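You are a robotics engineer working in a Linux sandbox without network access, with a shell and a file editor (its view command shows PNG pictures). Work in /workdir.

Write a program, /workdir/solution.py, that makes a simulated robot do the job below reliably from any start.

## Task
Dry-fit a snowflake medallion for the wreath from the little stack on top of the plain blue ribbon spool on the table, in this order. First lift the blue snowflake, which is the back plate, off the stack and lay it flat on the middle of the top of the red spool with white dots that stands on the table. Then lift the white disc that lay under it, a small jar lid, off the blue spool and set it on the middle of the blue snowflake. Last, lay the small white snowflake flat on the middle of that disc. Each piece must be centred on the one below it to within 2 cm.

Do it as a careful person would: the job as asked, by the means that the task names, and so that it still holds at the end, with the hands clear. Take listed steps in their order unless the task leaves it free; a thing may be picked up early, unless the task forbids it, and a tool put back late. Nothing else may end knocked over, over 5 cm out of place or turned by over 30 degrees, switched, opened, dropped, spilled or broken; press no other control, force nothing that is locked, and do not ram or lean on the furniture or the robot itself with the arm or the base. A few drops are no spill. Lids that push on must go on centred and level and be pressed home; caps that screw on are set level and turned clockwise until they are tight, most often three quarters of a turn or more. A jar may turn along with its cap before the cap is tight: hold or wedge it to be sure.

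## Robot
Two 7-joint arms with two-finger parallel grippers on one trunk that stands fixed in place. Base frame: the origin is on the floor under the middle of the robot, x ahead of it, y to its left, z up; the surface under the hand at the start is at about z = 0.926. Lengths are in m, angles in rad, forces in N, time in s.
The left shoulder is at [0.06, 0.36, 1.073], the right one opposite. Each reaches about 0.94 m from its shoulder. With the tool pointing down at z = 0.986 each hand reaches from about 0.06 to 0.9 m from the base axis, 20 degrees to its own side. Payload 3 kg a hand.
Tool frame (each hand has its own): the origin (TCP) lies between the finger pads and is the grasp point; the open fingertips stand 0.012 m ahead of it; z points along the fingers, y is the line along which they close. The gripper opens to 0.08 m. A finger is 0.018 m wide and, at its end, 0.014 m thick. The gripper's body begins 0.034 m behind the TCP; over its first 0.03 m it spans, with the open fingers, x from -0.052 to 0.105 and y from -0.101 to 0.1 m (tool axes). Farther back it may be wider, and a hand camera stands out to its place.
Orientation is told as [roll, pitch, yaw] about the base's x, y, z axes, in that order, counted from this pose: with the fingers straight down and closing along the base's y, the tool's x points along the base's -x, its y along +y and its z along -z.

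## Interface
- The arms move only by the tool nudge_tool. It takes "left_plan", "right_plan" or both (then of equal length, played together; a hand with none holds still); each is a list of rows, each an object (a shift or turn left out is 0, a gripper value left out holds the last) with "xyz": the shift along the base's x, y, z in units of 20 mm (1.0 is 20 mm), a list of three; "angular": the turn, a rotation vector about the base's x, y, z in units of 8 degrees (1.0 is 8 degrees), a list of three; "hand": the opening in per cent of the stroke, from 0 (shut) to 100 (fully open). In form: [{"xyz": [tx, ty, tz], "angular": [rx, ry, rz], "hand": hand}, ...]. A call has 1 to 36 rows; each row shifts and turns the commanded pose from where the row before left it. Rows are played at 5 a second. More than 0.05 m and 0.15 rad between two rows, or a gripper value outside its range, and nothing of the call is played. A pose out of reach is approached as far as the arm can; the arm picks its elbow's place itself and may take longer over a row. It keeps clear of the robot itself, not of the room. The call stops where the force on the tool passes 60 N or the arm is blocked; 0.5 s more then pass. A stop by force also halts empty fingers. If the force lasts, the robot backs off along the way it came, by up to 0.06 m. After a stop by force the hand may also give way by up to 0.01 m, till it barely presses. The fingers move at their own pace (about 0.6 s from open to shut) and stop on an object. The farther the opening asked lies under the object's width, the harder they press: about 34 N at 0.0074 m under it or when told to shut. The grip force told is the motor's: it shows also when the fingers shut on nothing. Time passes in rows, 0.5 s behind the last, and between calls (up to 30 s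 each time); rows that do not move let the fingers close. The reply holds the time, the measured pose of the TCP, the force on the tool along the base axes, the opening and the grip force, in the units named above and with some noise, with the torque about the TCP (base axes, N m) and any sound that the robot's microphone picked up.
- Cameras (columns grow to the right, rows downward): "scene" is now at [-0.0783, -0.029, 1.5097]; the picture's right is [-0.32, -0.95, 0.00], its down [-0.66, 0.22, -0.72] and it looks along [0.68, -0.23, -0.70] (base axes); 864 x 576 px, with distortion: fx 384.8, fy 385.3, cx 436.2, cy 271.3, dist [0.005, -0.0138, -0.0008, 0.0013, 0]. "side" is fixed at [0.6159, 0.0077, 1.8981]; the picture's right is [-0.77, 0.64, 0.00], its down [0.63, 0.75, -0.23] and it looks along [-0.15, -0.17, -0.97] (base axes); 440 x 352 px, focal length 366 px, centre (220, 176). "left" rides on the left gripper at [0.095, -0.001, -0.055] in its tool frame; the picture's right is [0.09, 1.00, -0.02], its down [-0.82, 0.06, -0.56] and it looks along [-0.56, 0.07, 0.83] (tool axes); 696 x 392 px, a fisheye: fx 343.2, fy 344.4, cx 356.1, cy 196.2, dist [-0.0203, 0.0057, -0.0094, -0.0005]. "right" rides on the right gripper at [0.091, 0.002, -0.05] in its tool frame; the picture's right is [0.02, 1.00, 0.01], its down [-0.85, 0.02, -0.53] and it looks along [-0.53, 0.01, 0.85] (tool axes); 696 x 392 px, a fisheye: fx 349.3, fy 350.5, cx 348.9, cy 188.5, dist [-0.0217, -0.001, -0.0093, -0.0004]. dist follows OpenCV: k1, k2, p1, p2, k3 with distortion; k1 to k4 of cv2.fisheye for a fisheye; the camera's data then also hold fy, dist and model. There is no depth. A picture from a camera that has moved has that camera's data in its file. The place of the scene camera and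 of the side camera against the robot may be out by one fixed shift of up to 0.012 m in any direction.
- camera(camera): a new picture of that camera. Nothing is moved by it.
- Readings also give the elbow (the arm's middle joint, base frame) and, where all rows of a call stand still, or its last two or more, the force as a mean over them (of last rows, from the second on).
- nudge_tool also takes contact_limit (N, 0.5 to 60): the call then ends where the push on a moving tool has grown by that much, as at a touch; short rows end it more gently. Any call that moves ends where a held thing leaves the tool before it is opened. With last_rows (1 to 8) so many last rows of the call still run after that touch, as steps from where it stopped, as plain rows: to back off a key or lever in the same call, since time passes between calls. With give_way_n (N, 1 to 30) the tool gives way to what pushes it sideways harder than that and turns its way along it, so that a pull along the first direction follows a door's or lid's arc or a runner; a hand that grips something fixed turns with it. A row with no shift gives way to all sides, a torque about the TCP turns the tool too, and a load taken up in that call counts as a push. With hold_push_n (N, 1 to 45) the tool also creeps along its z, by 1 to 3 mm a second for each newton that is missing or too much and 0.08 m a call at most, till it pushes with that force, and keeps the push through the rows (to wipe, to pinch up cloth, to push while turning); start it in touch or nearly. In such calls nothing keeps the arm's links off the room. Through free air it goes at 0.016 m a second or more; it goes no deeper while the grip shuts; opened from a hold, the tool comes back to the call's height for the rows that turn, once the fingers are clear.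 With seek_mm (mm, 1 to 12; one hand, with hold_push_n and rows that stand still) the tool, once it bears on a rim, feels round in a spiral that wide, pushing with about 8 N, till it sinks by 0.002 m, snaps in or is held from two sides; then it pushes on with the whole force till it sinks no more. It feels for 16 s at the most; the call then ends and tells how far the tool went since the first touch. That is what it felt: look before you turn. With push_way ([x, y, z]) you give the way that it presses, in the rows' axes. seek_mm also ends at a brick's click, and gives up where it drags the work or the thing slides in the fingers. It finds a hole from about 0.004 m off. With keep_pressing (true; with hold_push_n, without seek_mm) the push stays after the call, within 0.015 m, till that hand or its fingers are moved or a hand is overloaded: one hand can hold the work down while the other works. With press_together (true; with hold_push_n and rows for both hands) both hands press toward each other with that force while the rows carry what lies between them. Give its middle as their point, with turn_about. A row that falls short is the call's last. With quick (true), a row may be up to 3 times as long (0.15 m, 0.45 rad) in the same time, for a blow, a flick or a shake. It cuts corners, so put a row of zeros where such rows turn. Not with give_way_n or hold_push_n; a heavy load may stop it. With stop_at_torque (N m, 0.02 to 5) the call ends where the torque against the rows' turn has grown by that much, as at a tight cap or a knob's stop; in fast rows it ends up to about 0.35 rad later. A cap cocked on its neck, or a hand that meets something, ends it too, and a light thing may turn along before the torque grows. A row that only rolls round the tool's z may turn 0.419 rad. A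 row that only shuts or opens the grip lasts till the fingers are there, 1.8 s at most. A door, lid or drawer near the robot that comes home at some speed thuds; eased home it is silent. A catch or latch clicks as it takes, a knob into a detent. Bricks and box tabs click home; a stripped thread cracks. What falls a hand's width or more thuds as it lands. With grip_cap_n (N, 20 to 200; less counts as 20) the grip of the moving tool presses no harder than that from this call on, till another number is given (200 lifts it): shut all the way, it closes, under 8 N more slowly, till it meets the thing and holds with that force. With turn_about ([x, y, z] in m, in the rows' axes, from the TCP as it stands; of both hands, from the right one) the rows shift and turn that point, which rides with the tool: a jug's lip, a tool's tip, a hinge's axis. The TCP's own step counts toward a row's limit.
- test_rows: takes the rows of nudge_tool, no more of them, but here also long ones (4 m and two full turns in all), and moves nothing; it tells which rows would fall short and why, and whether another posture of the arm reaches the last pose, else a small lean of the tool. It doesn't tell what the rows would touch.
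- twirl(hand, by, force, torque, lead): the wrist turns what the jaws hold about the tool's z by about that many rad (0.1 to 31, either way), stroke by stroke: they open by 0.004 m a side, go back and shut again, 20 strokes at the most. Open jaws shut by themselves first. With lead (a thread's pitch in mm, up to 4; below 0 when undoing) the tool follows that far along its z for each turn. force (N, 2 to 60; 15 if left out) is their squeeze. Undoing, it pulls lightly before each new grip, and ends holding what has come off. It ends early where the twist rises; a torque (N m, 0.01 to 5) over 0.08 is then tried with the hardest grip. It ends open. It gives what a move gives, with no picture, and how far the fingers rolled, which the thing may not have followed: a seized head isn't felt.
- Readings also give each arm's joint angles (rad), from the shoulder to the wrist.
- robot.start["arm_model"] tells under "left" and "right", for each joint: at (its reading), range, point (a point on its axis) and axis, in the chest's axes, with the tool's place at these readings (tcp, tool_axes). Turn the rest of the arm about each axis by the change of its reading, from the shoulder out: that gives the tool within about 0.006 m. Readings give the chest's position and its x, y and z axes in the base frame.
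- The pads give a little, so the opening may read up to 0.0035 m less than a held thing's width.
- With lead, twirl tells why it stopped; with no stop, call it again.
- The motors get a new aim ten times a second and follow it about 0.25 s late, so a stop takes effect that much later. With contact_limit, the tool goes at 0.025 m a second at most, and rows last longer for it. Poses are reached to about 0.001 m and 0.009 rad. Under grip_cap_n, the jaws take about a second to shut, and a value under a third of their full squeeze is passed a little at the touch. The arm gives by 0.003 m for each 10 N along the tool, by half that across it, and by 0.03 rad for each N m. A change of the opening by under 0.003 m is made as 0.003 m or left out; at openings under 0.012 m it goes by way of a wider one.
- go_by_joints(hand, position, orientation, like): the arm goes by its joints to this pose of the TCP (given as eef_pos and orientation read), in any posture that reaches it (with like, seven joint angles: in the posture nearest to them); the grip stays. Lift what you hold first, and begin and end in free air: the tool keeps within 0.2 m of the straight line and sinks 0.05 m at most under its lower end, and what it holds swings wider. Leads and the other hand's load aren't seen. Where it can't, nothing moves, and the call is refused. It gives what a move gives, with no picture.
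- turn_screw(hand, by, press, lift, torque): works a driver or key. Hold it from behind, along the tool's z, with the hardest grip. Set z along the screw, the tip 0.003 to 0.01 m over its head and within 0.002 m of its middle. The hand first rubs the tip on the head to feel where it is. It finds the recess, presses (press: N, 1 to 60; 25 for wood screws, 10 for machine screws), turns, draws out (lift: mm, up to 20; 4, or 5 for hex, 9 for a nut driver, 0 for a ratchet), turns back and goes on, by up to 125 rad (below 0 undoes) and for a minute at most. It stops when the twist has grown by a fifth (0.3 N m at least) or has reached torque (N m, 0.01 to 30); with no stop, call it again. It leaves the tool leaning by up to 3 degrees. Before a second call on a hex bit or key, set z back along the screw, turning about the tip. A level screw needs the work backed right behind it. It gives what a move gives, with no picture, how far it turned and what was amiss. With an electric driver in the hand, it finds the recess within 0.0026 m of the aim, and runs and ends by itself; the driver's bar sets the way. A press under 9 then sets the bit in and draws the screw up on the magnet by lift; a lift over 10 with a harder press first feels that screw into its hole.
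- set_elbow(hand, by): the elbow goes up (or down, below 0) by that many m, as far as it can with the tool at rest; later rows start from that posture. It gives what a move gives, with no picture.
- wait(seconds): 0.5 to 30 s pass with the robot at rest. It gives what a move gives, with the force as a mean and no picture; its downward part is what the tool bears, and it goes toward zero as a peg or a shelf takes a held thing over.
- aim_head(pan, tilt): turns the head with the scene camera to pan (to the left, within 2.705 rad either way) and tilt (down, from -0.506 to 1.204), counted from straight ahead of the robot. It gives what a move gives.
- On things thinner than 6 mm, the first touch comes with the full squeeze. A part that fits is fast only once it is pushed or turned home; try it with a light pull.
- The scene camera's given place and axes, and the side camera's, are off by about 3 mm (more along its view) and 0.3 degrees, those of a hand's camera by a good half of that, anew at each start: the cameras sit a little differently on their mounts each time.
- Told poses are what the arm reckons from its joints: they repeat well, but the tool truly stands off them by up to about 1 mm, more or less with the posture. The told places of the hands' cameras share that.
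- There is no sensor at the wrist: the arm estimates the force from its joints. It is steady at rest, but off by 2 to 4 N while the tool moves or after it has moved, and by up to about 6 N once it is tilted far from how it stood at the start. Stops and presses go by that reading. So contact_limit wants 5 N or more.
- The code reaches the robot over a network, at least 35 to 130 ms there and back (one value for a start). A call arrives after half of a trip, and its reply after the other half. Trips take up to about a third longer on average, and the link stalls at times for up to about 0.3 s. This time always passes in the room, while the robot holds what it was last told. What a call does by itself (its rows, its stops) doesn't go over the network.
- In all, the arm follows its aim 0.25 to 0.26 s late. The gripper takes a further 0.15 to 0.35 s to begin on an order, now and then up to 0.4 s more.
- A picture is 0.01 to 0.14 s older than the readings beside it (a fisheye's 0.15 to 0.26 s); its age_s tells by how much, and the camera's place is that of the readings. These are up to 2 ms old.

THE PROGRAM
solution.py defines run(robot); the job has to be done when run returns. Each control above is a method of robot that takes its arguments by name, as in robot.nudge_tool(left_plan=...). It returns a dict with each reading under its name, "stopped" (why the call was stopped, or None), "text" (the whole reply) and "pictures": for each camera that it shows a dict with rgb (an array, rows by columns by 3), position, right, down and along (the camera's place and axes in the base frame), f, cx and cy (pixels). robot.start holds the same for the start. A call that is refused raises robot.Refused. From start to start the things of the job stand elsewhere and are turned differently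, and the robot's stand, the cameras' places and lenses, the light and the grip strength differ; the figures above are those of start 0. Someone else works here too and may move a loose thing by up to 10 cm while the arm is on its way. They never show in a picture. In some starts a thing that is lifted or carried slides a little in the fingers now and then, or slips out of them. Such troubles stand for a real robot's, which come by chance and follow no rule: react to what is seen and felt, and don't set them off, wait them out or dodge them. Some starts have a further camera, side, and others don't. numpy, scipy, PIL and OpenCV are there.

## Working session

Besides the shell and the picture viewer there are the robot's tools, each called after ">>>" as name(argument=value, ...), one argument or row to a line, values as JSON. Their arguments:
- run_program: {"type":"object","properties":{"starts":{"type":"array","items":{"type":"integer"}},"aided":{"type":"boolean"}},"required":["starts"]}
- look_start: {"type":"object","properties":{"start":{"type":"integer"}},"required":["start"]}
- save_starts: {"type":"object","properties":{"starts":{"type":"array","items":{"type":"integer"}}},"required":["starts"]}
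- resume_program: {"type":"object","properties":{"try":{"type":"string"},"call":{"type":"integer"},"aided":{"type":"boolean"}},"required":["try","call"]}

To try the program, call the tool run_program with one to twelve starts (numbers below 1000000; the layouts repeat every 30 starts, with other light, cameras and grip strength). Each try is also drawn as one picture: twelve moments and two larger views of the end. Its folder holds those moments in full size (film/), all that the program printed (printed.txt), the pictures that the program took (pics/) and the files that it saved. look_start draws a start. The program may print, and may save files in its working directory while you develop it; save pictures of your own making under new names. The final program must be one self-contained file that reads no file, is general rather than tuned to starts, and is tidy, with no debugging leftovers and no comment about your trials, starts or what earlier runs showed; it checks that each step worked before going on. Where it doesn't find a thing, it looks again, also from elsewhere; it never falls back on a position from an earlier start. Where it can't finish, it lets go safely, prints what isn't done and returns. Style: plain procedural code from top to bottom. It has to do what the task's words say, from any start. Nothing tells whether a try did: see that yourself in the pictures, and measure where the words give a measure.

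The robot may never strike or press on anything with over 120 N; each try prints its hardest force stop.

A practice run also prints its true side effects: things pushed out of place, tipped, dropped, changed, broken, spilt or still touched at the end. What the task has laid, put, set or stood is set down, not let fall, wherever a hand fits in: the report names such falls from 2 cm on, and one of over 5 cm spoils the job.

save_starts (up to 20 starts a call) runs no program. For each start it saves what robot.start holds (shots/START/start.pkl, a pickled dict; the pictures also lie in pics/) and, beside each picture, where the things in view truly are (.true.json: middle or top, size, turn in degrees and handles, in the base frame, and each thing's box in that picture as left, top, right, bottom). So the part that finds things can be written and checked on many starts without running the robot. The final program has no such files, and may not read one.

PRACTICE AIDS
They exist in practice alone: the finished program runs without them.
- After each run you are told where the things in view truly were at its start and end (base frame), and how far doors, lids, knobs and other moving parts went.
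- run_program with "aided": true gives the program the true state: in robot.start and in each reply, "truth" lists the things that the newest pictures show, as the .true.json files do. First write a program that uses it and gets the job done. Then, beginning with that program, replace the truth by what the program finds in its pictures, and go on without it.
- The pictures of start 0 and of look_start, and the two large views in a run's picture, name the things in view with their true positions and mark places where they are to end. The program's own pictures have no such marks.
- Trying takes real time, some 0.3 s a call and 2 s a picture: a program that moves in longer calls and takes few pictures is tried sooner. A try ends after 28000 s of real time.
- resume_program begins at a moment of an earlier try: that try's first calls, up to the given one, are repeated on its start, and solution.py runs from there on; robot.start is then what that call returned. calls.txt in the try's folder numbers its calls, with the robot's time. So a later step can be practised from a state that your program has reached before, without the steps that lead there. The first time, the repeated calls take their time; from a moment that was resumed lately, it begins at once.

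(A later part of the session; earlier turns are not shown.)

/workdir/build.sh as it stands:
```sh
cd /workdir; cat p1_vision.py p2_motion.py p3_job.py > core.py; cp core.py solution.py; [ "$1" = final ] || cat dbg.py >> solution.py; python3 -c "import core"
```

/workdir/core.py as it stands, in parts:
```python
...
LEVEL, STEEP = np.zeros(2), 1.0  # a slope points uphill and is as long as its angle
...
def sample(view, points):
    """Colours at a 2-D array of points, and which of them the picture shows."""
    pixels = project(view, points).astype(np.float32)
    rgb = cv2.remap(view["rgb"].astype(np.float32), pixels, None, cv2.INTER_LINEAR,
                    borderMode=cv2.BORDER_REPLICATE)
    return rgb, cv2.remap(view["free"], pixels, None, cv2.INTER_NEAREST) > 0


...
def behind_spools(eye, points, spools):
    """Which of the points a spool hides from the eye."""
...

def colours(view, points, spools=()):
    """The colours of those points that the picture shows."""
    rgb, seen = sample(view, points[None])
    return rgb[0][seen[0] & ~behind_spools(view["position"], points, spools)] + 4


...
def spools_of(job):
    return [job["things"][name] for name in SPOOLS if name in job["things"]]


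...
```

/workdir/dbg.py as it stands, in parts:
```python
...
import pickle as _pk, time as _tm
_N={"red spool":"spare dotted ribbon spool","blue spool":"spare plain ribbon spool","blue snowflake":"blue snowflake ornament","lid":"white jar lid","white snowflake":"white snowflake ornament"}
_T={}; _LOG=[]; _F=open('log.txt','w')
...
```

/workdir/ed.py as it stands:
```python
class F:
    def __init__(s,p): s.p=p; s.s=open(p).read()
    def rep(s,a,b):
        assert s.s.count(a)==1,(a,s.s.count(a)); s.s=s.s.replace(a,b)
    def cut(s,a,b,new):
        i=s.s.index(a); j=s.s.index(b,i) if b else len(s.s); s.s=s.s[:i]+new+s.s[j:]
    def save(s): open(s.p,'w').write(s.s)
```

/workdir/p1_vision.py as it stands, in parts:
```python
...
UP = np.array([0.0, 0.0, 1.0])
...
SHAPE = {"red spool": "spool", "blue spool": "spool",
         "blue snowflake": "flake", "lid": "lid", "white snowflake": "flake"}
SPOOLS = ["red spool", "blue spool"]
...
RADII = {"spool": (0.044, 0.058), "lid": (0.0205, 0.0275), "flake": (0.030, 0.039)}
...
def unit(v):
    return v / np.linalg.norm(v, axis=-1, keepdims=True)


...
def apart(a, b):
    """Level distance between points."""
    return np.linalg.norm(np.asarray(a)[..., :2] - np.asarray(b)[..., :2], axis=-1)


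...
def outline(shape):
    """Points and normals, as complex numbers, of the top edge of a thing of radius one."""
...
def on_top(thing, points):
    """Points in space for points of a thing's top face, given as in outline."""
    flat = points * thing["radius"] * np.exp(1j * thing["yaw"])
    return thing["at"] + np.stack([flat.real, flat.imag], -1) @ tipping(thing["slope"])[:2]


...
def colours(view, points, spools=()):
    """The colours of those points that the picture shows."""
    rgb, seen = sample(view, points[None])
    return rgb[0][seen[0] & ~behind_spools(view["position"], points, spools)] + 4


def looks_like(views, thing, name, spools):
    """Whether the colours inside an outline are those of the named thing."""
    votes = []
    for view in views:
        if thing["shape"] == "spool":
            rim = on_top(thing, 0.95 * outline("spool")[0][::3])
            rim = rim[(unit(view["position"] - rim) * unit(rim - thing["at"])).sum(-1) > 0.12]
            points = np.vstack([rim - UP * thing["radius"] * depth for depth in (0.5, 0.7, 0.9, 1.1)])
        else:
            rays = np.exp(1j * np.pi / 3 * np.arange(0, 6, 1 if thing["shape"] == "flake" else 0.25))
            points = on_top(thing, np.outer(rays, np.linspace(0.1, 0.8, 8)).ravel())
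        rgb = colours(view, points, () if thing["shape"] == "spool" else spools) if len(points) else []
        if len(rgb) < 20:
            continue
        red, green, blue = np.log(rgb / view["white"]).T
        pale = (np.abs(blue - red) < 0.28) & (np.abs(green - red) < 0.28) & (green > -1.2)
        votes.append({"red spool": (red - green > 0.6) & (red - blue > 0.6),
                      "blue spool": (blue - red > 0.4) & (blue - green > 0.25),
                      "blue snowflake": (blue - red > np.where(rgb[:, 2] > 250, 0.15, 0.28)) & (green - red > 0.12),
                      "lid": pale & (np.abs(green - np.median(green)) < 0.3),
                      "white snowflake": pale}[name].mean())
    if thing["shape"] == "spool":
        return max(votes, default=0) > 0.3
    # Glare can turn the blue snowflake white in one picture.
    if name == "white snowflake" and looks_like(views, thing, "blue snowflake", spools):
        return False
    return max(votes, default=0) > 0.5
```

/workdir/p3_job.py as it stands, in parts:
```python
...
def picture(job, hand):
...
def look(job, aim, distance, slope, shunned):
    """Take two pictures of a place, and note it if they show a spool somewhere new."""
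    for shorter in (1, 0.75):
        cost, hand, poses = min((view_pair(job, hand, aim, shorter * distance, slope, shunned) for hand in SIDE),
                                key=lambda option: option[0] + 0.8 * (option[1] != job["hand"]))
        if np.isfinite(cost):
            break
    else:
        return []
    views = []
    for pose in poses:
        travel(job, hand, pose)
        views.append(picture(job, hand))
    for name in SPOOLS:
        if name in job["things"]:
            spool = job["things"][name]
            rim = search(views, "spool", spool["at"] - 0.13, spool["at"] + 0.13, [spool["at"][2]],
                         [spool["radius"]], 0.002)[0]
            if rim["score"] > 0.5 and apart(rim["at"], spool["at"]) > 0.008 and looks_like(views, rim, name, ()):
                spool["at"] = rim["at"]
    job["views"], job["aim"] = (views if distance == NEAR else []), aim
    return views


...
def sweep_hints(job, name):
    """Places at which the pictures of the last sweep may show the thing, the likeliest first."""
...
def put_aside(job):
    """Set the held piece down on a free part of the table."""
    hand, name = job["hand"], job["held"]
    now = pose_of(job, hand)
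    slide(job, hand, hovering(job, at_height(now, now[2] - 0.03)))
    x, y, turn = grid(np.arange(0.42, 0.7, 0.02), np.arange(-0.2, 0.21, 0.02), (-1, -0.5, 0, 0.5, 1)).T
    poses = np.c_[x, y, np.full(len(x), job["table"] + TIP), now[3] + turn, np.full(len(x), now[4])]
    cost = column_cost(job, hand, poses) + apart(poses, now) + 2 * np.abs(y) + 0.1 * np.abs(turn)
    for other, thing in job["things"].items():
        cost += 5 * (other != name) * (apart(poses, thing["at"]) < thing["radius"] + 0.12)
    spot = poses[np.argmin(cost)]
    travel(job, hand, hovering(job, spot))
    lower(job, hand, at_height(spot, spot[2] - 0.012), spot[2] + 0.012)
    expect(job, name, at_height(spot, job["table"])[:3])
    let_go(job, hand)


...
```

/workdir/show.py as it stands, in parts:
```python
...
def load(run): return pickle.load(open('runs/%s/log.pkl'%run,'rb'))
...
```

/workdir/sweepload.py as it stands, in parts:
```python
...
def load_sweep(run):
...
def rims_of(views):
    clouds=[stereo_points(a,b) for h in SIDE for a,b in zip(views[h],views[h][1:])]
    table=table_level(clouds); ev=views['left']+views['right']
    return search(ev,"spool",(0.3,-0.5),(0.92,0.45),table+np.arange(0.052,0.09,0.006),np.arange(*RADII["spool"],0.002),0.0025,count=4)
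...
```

```bash
cd /workdir && python3 - <<'E'
from ed import F
f=F('p1_vision.py')
f.cut('def looks_like(views',None,'''def colour_shares(views, thing, name, spools):
    """For each picture, how much of a piece's face or of a spool's side has the colour of the named thing."""
    shares = []
    for view in views:
        if thing["shape"] == "spool":
            rim = on_top(thing, 0.95 * outline("spool")[0][::3])
            rim = rim[(unit(view["position"] - rim) * unit(rim - thing["at"])).sum(-1) > 0.12]
            points = np.vstack([rim - UP * thing["radius"] * depth for depth in (0.5, 0.7, 0.9, 1.1)])
        else:
            rays = np.exp(1j * np.pi / 3 * np.arange(0, 6, 1 if thing["shape"] == "flake" else 0.25))
            points = on_top(thing, np.outer(rays, np.linspace(0.1, 0.8, 8)).ravel())
        rgb = colours(view, points, () if thing["shape"] == "spool" else spools) if len(points) else []
        if len(rgb) < 20:
            continue
        red, green, blue = np.log(rgb / view["white"]).T
        pale = (np.abs(blue - red) < 0.28) & (np.abs(green - red) < 0.28) & (green > -1.2)
        shares.append({"red spool": (red - green > 0.6) & (red - blue > 0.6),
                       "blue spool": (blue - red > 0.4) & (blue - green > 0.25),
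                       "blue snowflake": (blue - red > np.where(rgb[:, 2] > 250, 0.15, 0.28)) & (green - red > 0.12),
                       "lid": pale & (np.abs(green - np.median(green)) < 0.3),
                       "white snowflake": pale}[name].mean())
    return np.array(shares or [0.0])


def looks_like(views, thing, name, spools):
    """Whether an outline has the colours of the named thing."""
    shares = colour_shares(views, thing, name, spools)
    if name in SPOOLS:
        # In some of the pictures a thing of the other spool's colour may stand in front.
        other = colour_shares(views, thing, SPOOLS[1 - SPOOLS.index(name)], spools)
        return shares.mean() > max(0.22, 1.5 * other.mean())
    # Glare can turn the blue snowflake white in one picture.
    if name == "white snowflake" and looks_like(views, thing, "blue snowflake", spools):
        return False
    return shares.max() > 0.5
''')
f.save()
f=F('p3_job.py')
f.rep('''            if rim["score"] > 0.5 and apart(rim["at"], spool["at"]) > 0.008 and looks_like(views, rim, name, ()):
''','''            new = all(apart(rim["at"], known["at"]) > 0.008 for known in spools_of(job))
            if new and rim["score"] > 0.5 and looks_like(views, rim, name, ()):
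''')
f.rep('''    for other, thing in job["things"].items():
        cost += 5 * (other != name) * (apart(poses, thing["at"]) < thing["radius"] + 0.12)
''','''    for other in set(SHAPE) - {name}:
        for at in [job["things"][other]["at"]] if other in job["things"] else sweep_hints(job, other)[:2]:
            cost += 100 * np.maximum(RADII[SHAPE[other]][0] + 0.12 - apart(poses, at), 0)
''')
f.save()
E
bash build.sh; cat > t11.py <<'E'
import glob,sys
from multiprocessing import Pool
from sweepload import *
def one(run):
    try:
        views=load_sweep(run); ev=views['left']+views['right']; rims=rims_of(views)
    except Exception as e: return run,str(e)
    seen=[]; out=[]
    for r in rims:
        if r['score']>0.3 and all(apart(r['at'],s)>0.03 for s in seen):
            seen.append(r['at'])
            out.append((r['at'][:2].round(2).tolist(),round(r['score'],2),[round(float(colour_shares(ev,r,n,()).mean()),2) for n in SPOOLS],''.join(n[0] for n in SPOOLS if looks_like(ev,r,n,()))))
    return run,out
runs=sum([sorted(glob.glob('runs/%s_*'%k)) for k in sys.argv[1:]],[])
with Pool(4) as p:
    for r,o in p.imap(one,runs): print(r[5:],o)
E
nproc; time python3 t11.py 044 043 040 037
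```

```text
2
044_start220 [([0.63, -0.28], 0.91, [0.5, 0.0], 'r'), ([0.64, 0.01], 0.9, [0.0, 0.89], 'b'), ([0.73, 0.43], 0.39, [0.0, 0.0], ''), ([0.57, -0.46], 0.38, [0.82, 0.0], 'r'), ([0.69, -0.45], 0.31, [1.0, 0.0], 'r'), ([0.92, -0.48], 0.31, [0.0, 0.0], '')]
044_start221 [([0.65, 0.18], 0.86, [0.0, 0.79], 'b'), ([0.64, -0.02], 0.81, [0.54, 0.0], 'r'), ([0.91, -0.42], 0.51, [0.0, 0.0], ''), ([0.92, -0.5], 0.4, [0.0, 0.0], ''), ([0.81, -0.44], 0.38, [0.0, 0.0], '')]
044_start222 [([0.69, 0.17], 0.8, [0.0, 0.96], 'b'), ([0.67, 0.01], 0.6, [0.6, 0.0], 'r'), ([0.82, -0.44], 0.39, [0.04, 0.0], ''), ([0.79, -0.29], 0.32, [0.86, 0.0], 'r'), ([0.54, 0.22], 0.32, [0.0, 0.0], ''), ([0.87, -0.27], 0.3, [0.98, 0.0], 'r')]
044_start223 [([0.7, 0.14], 0.69, [0.13, 0.8], 'b'), ([0.79, -0.11], 0.63, [0.7, 0.0], 'r'), ([0.81, -0.49], 0.37, [0.0, 0.0], ''), ([0.77, -0.33], 0.35, [0.93, 0.0], 'r'), ([0.87, -0.5], 0.34, [0.0, 0.0], ''), ([0.92, -0.45], 0.31, [0.0, 0.0], ''), ([0.84, -0.49], 0.31, [0.0, 0.0], '')]
044_start224 [([0.72, 0.11], 0.75, [0.0, 0.91], 'b'), ([0.73, -0.03], 0.56, [0.54, 0.0], 'r'), ([0.79, -0.37], 0.38, [0.9, 0.0], 'r'), ([0.66, -0.38], 0.34, [0.5, 0.0], 'r'), ([0.88, -0.37], 0.33, [0.95, 0.0], 'r')]
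044_start225 [([0.69, 0.12], 0.72, [0.0, 0.94], 'b'), ([0.66, -0.15], 0.67, [0.59, 0.0], 'r'), ([0.89, -0.48], 0.49, [0.0, 0.0], ''), ([0.82, -0.49], 0.38, [0.04, 0.0], ''), ([0.79, -0.49], 0.34, [0.0, 0.0], '')]
044_start226 [([0.66, 0.1], 0.85, [0.0, 0.95], 'b'), ([0.67, -0.06], 0.77, [0.69, 0.0], 'r'), ([0.88, -0.41], 0.34, [0.95, 0.0], 'r'), ([0.78, -0.42], 0.32, [1.0, 0.0], 'r')]
044_start227 [([0.69, 0.09], 0.85, [0.0, 0.88], 'b'), ([0.68, -0.08], 0.75, [0.62, 0.0], 'r'), ([0.73, -0.39], 0.4, [0.91, 0.0], 'r'), ([0.55, 0.21], 0.38, [0.0, 0.0], '')]
044_start228 [([0.73, 0.12], 0.86, [0.0, 0.96], 'b'), ([0.7, -0.03], 0.78, [0.67, 0.0], 'r'), ([0.81, -0.5], 0.38, [0.0, 0.0], ''), ([0.83, -0.35], 0.38, [0.89, 0.0], 'r'), ([0.77, -0.35], 0.37, [0.88, 0.0], 'r'), ([0.91, -0.33], 0.35, [0.99, 0.0], 'r'), ([0.92, -0.49], 0.34, [0.0, 0.0], '')]
044_start229 [([0.69, -0.26], 0.75, [0.72, 0.0], 'r'), ([0.7, 0.05], 0.68, [0.0, 0.85], 'b'), ([0.55, 0.2], 0.43, [0.0, 0.0], ''), ([0.89, -0.49], 0.4, [0.76, 0.0], 'r'), ([0.86, -0.47], 0.36, [0.9, 0.0], 'r')]
043_start210 [([0.68, 0.08], 0.87, [0.0, 0.95], 'b'), ([0.76, -0.11], 0.77, [0.64, 0.0], 'r'), ([0.73, -0.47], 0.36, [1.0, 0.0], 'r'), ([0.83, -0.48], 0.36, [0.7, 0.0], 'r'), ([0.59, -0.46], 0.34, [0.74, 0.0], 'r'), ([0.8, -0.47], 0.33, [1.0, 0.0], 'r')]
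043_start211 [([0.65, 0.16], 0.73, [0.0, 0.85], 'b'), ([0.76, -0.02], 0.52, [0.67, 0.0], 'r'), ([0.77, -0.36], 0.34, [1.0, 0.0], 'r'), ([0.89, -0.49], 0.33, [0.0, 0.0], ''), ([0.88, -0.36], 0.33, [0.78, 0.0], 'r'), ([0.64, -0.38], 0.32, [0.61, 0.0], 'r'), ([0.85, -0.35], 0.31, [0.76, 0.0], 'r')]
043_start212 [([0.69, 0.03], 0.8, [0.0, 0.94], 'b'), ([0.64, -0.23], 0.79, [0.57, 0.0], 'r'), ([0.87, 0.44], 0.39, [0.0, 0.0], ''), ([0.6, -0.5], 0.34, [0.69, 0.0], 'r'), ([0.71, -0.48], 0.33, [1.0, 0.0], 'r'), ([0.82, -0.5], 0.32, [0.88, 0.0], 'r')]
043_start213 [([0.71, 0.01], 0.86, [0.0, 0.97], 'b'), ([0.78, -0.16], 0.7, [0.63, 0.0], 'r'), ([0.81, 0.45], 0.51, [0.0, 0.0], ''), ([0.73, -0.47], 0.36, [0.93, 0.0], 'r')]
043_start214 [([0.69, 0.13], 0.73, [0.0, 0.89], 'b'), ([0.72, -0.09], 0.72, [0.61, 0.0], 'r'), ([0.92, -0.5], 0.53, [0.0, 0.0], ''), ([0.77, -0.38], 0.34, [0.99, 0.0], 'r'), ([0.52, -0.29], 0.33, [0.0, 0.0], ''), ([0.63, -0.38], 0.31, [0.54, 0.0], 'r'), ([0.83, -0.38], 0.31, [0.99, 0.0], 'r'), ([0.87, -0.39], 0.31, [0.95, 0.0], 'r')]
043_start215 [([0.69, 0.12], 0.86, [0.0, 0.88], 'b'), ([0.67, -0.13], 0.86, [0.55, 0.0], 'r'), ([0.89, -0.4], 0.36, [0.88, 0.0], 'r'), ([0.79, -0.39], 0.35, [1.0, 0.0], 'r'), ([0.86, -0.38], 0.31, [0.86, 0.0], 'r')]
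043_start216 [([0.65, -0.19], 0.85, [0.75, 0.0], 'r'), ([0.66, 0.09], 0.83, [0.0, 0.92], 'b'), ([0.74, -0.38], 0.39, [0.93, 0.0], 'r'), ([0.82, -0.39], 0.35, [1.0, 0.0], 'r')]
043_start217 [([0.63, 0.04], 0.88, [0.0, 0.88], 'b'), ([0.71, -0.1], 0.81, [0.63, 0.0], 'r'), ([0.71, -0.48], 0.37, [1.0, 0.0], 'r'), ([0.57, -0.49], 0.37, [0.92, 0.0], 'r'), ([0.81, -0.49], 0.33, [0.87, 0.0], 'r'), ([0.78, -0.48], 0.3, [0.99, 0.0], 'r')]
043_start218 [([0.67, 0.07], 0.93, [0.0, 0.95], 'b'), ([0.73, -0.07], 0.85, [0.68, 0.0], 'r'), ([0.77, -0.45], 0.33, [1.0, 0.0], 'r'), ([0.87, -0.46], 0.32, [0.83, 0.0], 'r'), ([0.63, -0.46], 0.32, [0.73, 0.0], 'r')]
043_start219 [([0.69, 0.13], 0.81, [0.0, 0.87], 'b'), ([0.76, -0.03], 0.8, [0.7, 0.0], 'r'), ([0.78, -0.34], 0.43, [0.97, 0.0], 'r'), ([0.91, -0.5], 0.42, [0.0, 0.0], ''), ([0.55, 0.27], 0.4, [0.0, 0.0], ''), ([0.88, -0.49], 0.36, [0.0, 0.0], '')]
040_start100 [([0.63, -0.28], 0.91, [0.66, 0.0], 'r'), ([0.64, 0.01], 0.87, [0.0, 0.78], 'b'), ([0.73, 0.45], 0.4, [0.0, 0.0], ''), ([0.57, -0.46], 0.37, [0.9, 0.0], 'r'), ([0.69, -0.45], 0.36, [0.87, 0.0], 'r')]
040_start102 [([0.69, 0.17], 0.77, [0.0, 0.93], 'b'), ([0.67, 0.01], 0.64, [0.64, 0.0], 'r'), ([0.73, -0.46], 0.36, [0.0, 0.0], ''), ([0.78, -0.45], 0.36, [0.05, 0.0], ''), ([0.82, -0.44], 0.36, [0.04, 0.0], '')]
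040_start110 [([0.72, 0.13], 0.84, [0.0, 0.88], 'b'), ([0.72, -0.04], 0.77, [0.64, 0.0], 'r'), ([0.92, -0.49], 0.46, [0.0, 0.0], ''), ([0.81, -0.49], 0.39, [0.02, 0.0], '')]
040_start45 [([0.69, 0.12], 0.86, [0.0, 0.89], 'b'), ([0.66, -0.15], 0.8, [0.58, 0.0], 'r'), ([0.92, -0.48], 0.5, [0.0, 0.0], ''), ([0.81, -0.49], 0.4, [0.0, 0.0], ''), ([0.78, -0.34], 0.35, [0.92, 0.0], 'r')]
040_start48 [([0.72, 0.11], 0.82, [0.0, 0.93], 'b'), ([0.69, -0.03], 0.79, [0.6, 0.0], 'r'), ([0.71, -0.36], 0.38, [0.37, 0.0], 'r'), ([0.8, -0.5], 0.37, [0.0, 0.0], ''), ([0.84, -0.49], 0.36, [0.0, 0.0], ''), ([0.9, -0.49], 0.31, [0.0, 0.0], '')]
040_start56 [([0.65, 0.08], 0.93, [0.0, 0.93], 'b'), ([0.65, -0.14], 0.87, [0.72, 0.0], 'r'), ([0.69, -0.38], 0.35, [0.96, 0.0], 'r'), ([0.58, -0.38], 0.33, [0.58, 0.0], 'r')]
040_start70 [([0.63, -0.28], 0.88, [0.44, 0.0], 'r'), ([0.64, 0.01], 0.82, [0.0, 0.8], 'b'), ([0.73, 0.45], 0.44, [0.0, 0.0], ''), ([0.57, -0.46], 0.35, [0.79, 0.0], 'r'), ([0.69, -0.46], 0.33, [1.0, 0.0], 'r')]
040_start75 [([0.69, 0.12], 0.88, [0.0, 0.9], 'b'), ([0.66, -0.15], 0.79, [0.65, 0.0], 'r'), ([0.92, -0.48], 0.51, [0.0, 0.0], ''), ([0.81, -0.49], 0.39, [0.0, 0.0], ''), ([0.79, -0.33], 0.38, [0.93, 0.0], 'r')]
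037_start40 [([0.63, -0.28], 0.89, [0.59, 0.0], 'r'), ([0.64, 0.01], 0.82, [0.0, 0.82], 'b'), ([0.57, -0.46], 0.36, [0.89, 0.0], 'r'), ([0.73, 0.45], 0.36, [0.0, 0.0], ''), ([0.92, -0.49], 0.33, [0.0, 0.0], ''), ([0.69, -0.45], 0.33, [0.93, 0.0], 'r')]
037_start41 [([0.65, 0.18], 0.9, [0.0, 0.87], 'b'), ([0.64, -0.02], 0.83, [0.56, 0.0], 'r'), ([0.92, -0.42], 0.44, [0.0, 0.0], ''), ([0.9, -0.5], 0.4, [0.0, 0.0], ''), ([0.82, -0.44], 0.32, [0.0, 0.0], ''), ([0.71, -0.46], 0.3, [0.0, 0.0], '')]
037_start42 [([0.68, 0.17], 0.74, [0.0, 0.91], 'b'), ([0.67, 0.01], 0.55, [0.59, 0.0], 'r'), ([0.82, -0.44], 0.43, [0.0, 0.0], ''), ([0.76, -0.45], 0.34, [0.0, 0.0], ''), ([0.73, -0.46], 0.33, [0.0, 0.0], ''), ([0.78, -0.29], 0.31, [1.0, 0.0], 'r')]
037_start43 [([0.79, -0.11], 0.79, [0.7, 0.0], 'r'), ([0.7, 0.15], 0.75, [0.12, 0.83], 'b'), ([0.78, -0.33], 0.41, [0.93, 0.0], 'r'), ([0.79, -0.49], 0.4, [0.0, 0.0], ''), ([0.85, -0.32], 0.37, [0.97, 0.0], 'r'), ([0.89, -0.49], 0.35, [0.0, 0.0], ''), ([0.85, -0.48], 0.32, [0.0, 0.0], '')]
037_start44 [([0.72, 0.11], 0.87, [0.0, 0.94], 'b'), ([0.73, -0.03], 0.78, [0.65, 0.0], 'r'), ([0.79, -0.36], 0.39, [0.9, 0.0], 'r'), ([0.66, -0.38], 0.38, [0.45, 0.0], 'r'), ([0.88, -0.37], 0.34, [0.95, 0.0], 'r')]
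037_start45 [([0.69, 0.12], 0.85, [0.0, 0.83], 'b'), ([0.66, -0.15], 0.8, [0.59, 0.0], 'r'), ([0.91, -0.48], 0.51, [0.0, 0.0], ''), ([0.82, -0.49], 0.4, [0.0, 0.0], '')]
037_start46 [([0.66, 0.1], 0.78, [0.0, 0.95], 'b'), ([0.67, -0.06], 0.64, [0.66, 0.0], 'r'), ([0.78, -0.42], 0.33, [1.0, 0.0], 'r'), ([0.65, -0.44], 0.33, [0.69, 0.0], 'r'), ([0.88, -0.41], 0.31, [0.95, 0.0], 'r')]
037_start47 [([0.69, 0.08], 0.85, [0.0, 0.93], 'b'), ([0.68, -0.09], 0.79, [0.62, 0.0], 'r'), ([0.73, -0.39], 0.38, [0.89, 0.0], 'r'), ([0.61, -0.39], 0.35, [0.54, 0.0], 'r'), ([0.55, 0.2], 0.32, [0.0, 0.0], ''), ([0.55, 0.15], 0.31, [0.0, 0.0], ''), ([0.8, -0.4], 0.31, [0.99, 0.0], 'r')]
037_start48 [([0.72, 0.12], 0.83, [0.0, 0.82], 'b'), ([0.69, -0.03], 0.79, [0.62, 0.0], 'r'), ([0.71, -0.36], 0.37, [0.36, 0.0], 'r'), ([0.8, -0.5], 0.37, [0.0, 0.0], ''), ([0.85, -0.49], 0.37, [0.0, 0.0], ''), ([0.74, -0.5], 0.31, [0.0, 0.0], '')]
037_start49 [([0.7, -0.26], 0.81, [0.72, 0.0], 'r'), ([0.7, 0.05], 0.79, [0.0, 0.99], 'b'), ([0.55, 0.21], 0.44, [0.0, 0.0], ''), ([0.89, -0.49], 0.39, [0.73, 0.0], 'r'), ([0.78, -0.46], 0.36, [1.0, 0.0], 'r')]
real	1m33.610s
user	2m53.519s
sys	0m10.138s
```

```bash
cd /workdir && cp core.py /tmp/core_prev.py && python3 - <<'E'
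from ed import F
f=F('p1_vision.py')
f.cut('def colours(view',None,'''def colour_shares(views, patches, name, spools=()):
    """For each picture that shows its patch of points, the share of them in the named thing's colour."""
    shares = []
    for view, points in zip(views, patches):
        if len(points) < 20:
            continue
        rgb, seen = sample(view, points[None])
        rgb = rgb[0][seen[0] & ~behind_spools(view["position"], points, spools)] + 4
        if len(rgb) < 20:
            continue
        red, green, blue = np.log(rgb / view["white"]).T
        pale = (np.abs(blue - red) < 0.28) & (np.abs(green - red) < 0.28) & (green > -1.2)
        shares.append({"red spool": (red - green > 0.6) & (red - blue > 0.6),
                       "blue spool": (blue - red > 0.4) & (blue - green > 0.25),
                       "blue snowflake": (blue - red > np.where(rgb[:, 2] > 250, 0.15, 0.28)) & (green - red > 0.12),
                       "lid": pale & (np.abs(green - np.median(green)) < 0.3),
                       "white snowflake": pale}[name].mean())
    return np.array(shares or [0.0])


def near_side(view, spool):
    """Points on that side of a spool which is turned to the camera."""
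    rim = on_top(spool, 0.95 * outline("spool")[0][::3])
    rim = rim[(unit(view["position"] - rim) * unit(rim - spool["at"])).sum(-1) > 0.12]
    return np.vstack([rim - UP * spool["radius"] * depth for depth in (0.5, 0.7, 0.9, 1.1)])


def looks_like(views, thing, name, spools):
    """Whether an outline has the colours of the named thing."""
    if name in SPOOLS:
        # All pictures count: in some, a thing of the other spool's colour may stand in front.
        sides = [near_side(view, thing) for view in views]
        ribbon = {spool: colour_shares(views, sides, spool).mean() for spool in SPOOLS}
        top = colour_shares(views, [on_top(thing, 0.88 * outline("spool")[0][::3])] * len(views), name).mean()
        return ribbon[name] > max(0.22, 0.6 * sum(ribbon.values()), 2 * top)
    # Glare can turn the blue snowflake white in one picture.
    if name == "white snowflake" and looks_like(views, thing, "blue snowflake", spools):
        return False
    rays = np.exp(1j * np.pi / 3 * np.arange(0, 6, 1 if thing["shape"] == "flake" else 0.25))
    face = on_top(thing, np.outer(rays, np.linspace(0.1, 0.8, 8)).ravel())
    return colour_shares(views, [face] * len(views), name, spools).max() > 0.5
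''')
f.save()
E
bash build.sh; sed -i 's/,\[round(float(colour_shares(ev,r,n,()).mean()),2) for n in SPOOLS\]//; s/print(r\[5:\],o)/print(r[5:],[x for x in o if x[-1]])/; s/Pool(4)/Pool(2)/' t11.py; python3 t11.py 044 043 040 037
cat > t12.py <<'E'
import glob,pickle,numpy as np,importlib.util,collections
import core
from core import *
sp=importlib.util.spec_from_file_location('v1','/tmp/final_v1.py'); v1=importlib.util.module_from_spec(sp); sp.loader.exec_module(v1)
N={"red spool":"spare dotted ribbon spool","blue spool":"spare plain ribbon spool"}
C=collections.Counter()
for run in sorted(glob.glob('runs/03[3567]_*/log.pkl')+glob.glob('runs/04[012]_*/log.pkl')):
    try: L=pickle.load(open(run,'rb'))
    except Exception: continue
    for i,e in enumerate(L):
        if e[0]!='detect' or not e[2]: continue
        for n in SPOOLS:
            T=e[6].get(N[n])
            if not T: continue
            th={'shape':'spool','at':np.array([*T['centre'][:2],T['centre'][2]+T['size'][2]/2]),'radius':T['size'][0]/2,'yaw':0,'slope':LEVEL}
            a,b=bool(v1.looks_like(e[2],th,n,())),bool(looks_like(e[2],th,n,()))
            o=SPOOLS[1-SPOOLS.index(n)]
            C[n,a,b]+=1; C['wrong',bool(v1.looks_like(e[2],th,o,())),bool(looks_like(e[2],th,o,()))]+=1
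            if a and not b: print(run,i,e[1],n)
print(C)
E
python3 t12.py
```

```text
044_start220 [([0.63, -0.28], 0.91, 'r'), ([0.64, 0.01], 0.9, 'b')]
044_start221 [([0.65, 0.18], 0.86, 'b'), ([0.64, -0.02], 0.81, 'r')]
044_start222 [([0.69, 0.17], 0.8, 'b'), ([0.67, 0.01], 0.6, 'r'), ([0.87, -0.27], 0.3, 'r')]
044_start223 [([0.7, 0.14], 0.69, 'b'), ([0.79, -0.11], 0.63, 'r')]
044_start224 [([0.72, 0.11], 0.75, 'b'), ([0.73, -0.03], 0.56, 'r'), ([0.88, -0.37], 0.33, 'r')]
044_start225 [([0.69, 0.12], 0.72, 'b'), ([0.66, -0.15], 0.67, 'r')]
044_start226 [([0.66, 0.1], 0.85, 'b'), ([0.67, -0.06], 0.77, 'r'), ([0.88, -0.41], 0.34, 'r')]
044_start227 [([0.69, 0.09], 0.85, 'b'), ([0.68, -0.08], 0.75, 'r')]
044_start228 [([0.73, 0.12], 0.86, 'b'), ([0.7, -0.03], 0.78, 'r'), ([0.91, -0.33], 0.35, 'r')]
044_start229 [([0.69, -0.26], 0.75, 'r'), ([0.7, 0.05], 0.68, 'b'), ([0.89, -0.49], 0.4, 'r'), ([0.86, -0.47], 0.36, 'r')]
043_start210 [([0.68, 0.08], 0.87, 'b'), ([0.76, -0.11], 0.77, 'r'), ([0.83, -0.48], 0.36, 'r'), ([0.8, -0.47], 0.33, 'r')]
043_start211 [([0.65, 0.16], 0.73, 'b'), ([0.76, -0.02], 0.52, 'r'), ([0.88, -0.36], 0.33, 'r'), ([0.85, -0.35], 0.31, 'r')]
043_start212 [([0.69, 0.03], 0.8, 'b'), ([0.64, -0.23], 0.79, 'r'), ([0.82, -0.5], 0.32, 'r')]
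043_start213 [([0.71, 0.01], 0.86, 'b'), ([0.78, -0.16], 0.7, 'r')]
043_start214 [([0.69, 0.13], 0.73, 'b'), ([0.72, -0.09], 0.72, 'r'), ([0.83, -0.38], 0.31, 'r'), ([0.87, -0.39], 0.31, 'r')]
043_start215 [([0.69, 0.12], 0.86, 'b'), ([0.67, -0.13], 0.86, 'r'), ([0.89, -0.4], 0.36, 'r'), ([0.86, -0.38], 0.31, 'r')]
043_start216 [([0.65, -0.19], 0.85, 'r'), ([0.66, 0.09], 0.83, 'b'), ([0.82, -0.39], 0.35, 'r')]
043_start217 [([0.63, 0.04], 0.88, 'b'), ([0.71, -0.1], 0.81, 'r'), ([0.81, -0.49], 0.33, 'r'), ([0.78, -0.48], 0.3, 'r')]
043_start218 [([0.67, 0.07], 0.93, 'b'), ([0.73, -0.07], 0.85, 'r'), ([0.87, -0.46], 0.32, 'r')]
043_start219 [([0.69, 0.13], 0.81, 'b'), ([0.76, -0.03], 0.8, 'r')]
040_start100 [([0.63, -0.28], 0.91, 'r'), ([0.64, 0.01], 0.87, 'b')]
040_start102 [([0.69, 0.17], 0.77, 'b'), ([0.67, 0.01], 0.64, 'r')]
040_start110 [([0.72, 0.13], 0.84, 'b'), ([0.72, -0.04], 0.77, 'r')]
040_start45 [([0.69, 0.12], 0.86, 'b'), ([0.66, -0.15], 0.8, 'r')]
040_start48 [([0.72, 0.11], 0.82, 'b'), ([0.69, -0.03], 0.79, 'r')]
040_start56 [([0.65, 0.08], 0.93, 'b'), ([0.65, -0.14], 0.87, 'r')]
040_start70 [([0.63, -0.28], 0.88, 'r'), ([0.64, 0.01], 0.82, 'b')]
040_start75 [([0.69, 0.12], 0.88, 'b'), ([0.66, -0.15], 0.79, 'r')]
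037_start40 [([0.63, -0.28], 0.89, 'r'), ([0.64, 0.01], 0.82, 'b')]
037_start41 [([0.65, 0.18], 0.9, 'b'), ([0.64, -0.02], 0.83, 'r')]
037_start42 [([0.68, 0.17], 0.74, 'b'), ([0.67, 0.01], 0.55, 'r')]
037_start43 [([0.79, -0.11], 0.79, 'r'), ([0.7, 0.15], 0.75, 'b'), ([0.85, -0.32], 0.37, 'r')]
037_start44 [([0.72, 0.11], 0.87, 'b'), ([0.73, -0.03], 0.78, 'r'), ([0.88, -0.37], 0.34, 'r')]
037_start45 [([0.69, 0.12], 0.85, 'b'), ([0.66, -0.15], 0.8, 'r')]
037_start46 [([0.66, 0.1], 0.78, 'b'), ([0.67, -0.06], 0.64, 'r'), ([0.88, -0.41], 0.31, 'r')]
037_start47 [([0.69, 0.08], 0.85, 'b'), ([0.68, -0.09], 0.79, 'r'), ([0.8, -0.4], 0.31, 'r')]
037_start48 [([0.72, 0.12], 0.83, 'b'), ([0.69, -0.03], 0.79, 'r')]
037_start49 [([0.7, -0.26], 0.81, 'r'), ([0.7, 0.05], 0.79, 'b'), ([0.89, -0.49], 0.39, 'r')]
runs/041_start56/log.pkl 30 white snowflake blue spool
runs/041_start56/log.pkl 31 red spool blue spool
runs/042_start56/log.pkl 25 white snowflake blue spool
runs/042_start56/log.pkl 26 red spool blue spool
Counter({('wrong', False, False): 2030, ('red spool', True, True): 838, ('blue spool', True, True): 792, ('blue spool', False, False): 219, ('red spool', False, False): 163, ('red spool', False, True): 14, ('blue spool', True, False): 4})
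```

```bash
cd /workdir && bash build.sh final && awk 'length>120{print FNR}' solution.py; cp solution.py /tmp/final_v2.py
```

```text
(no output)
```

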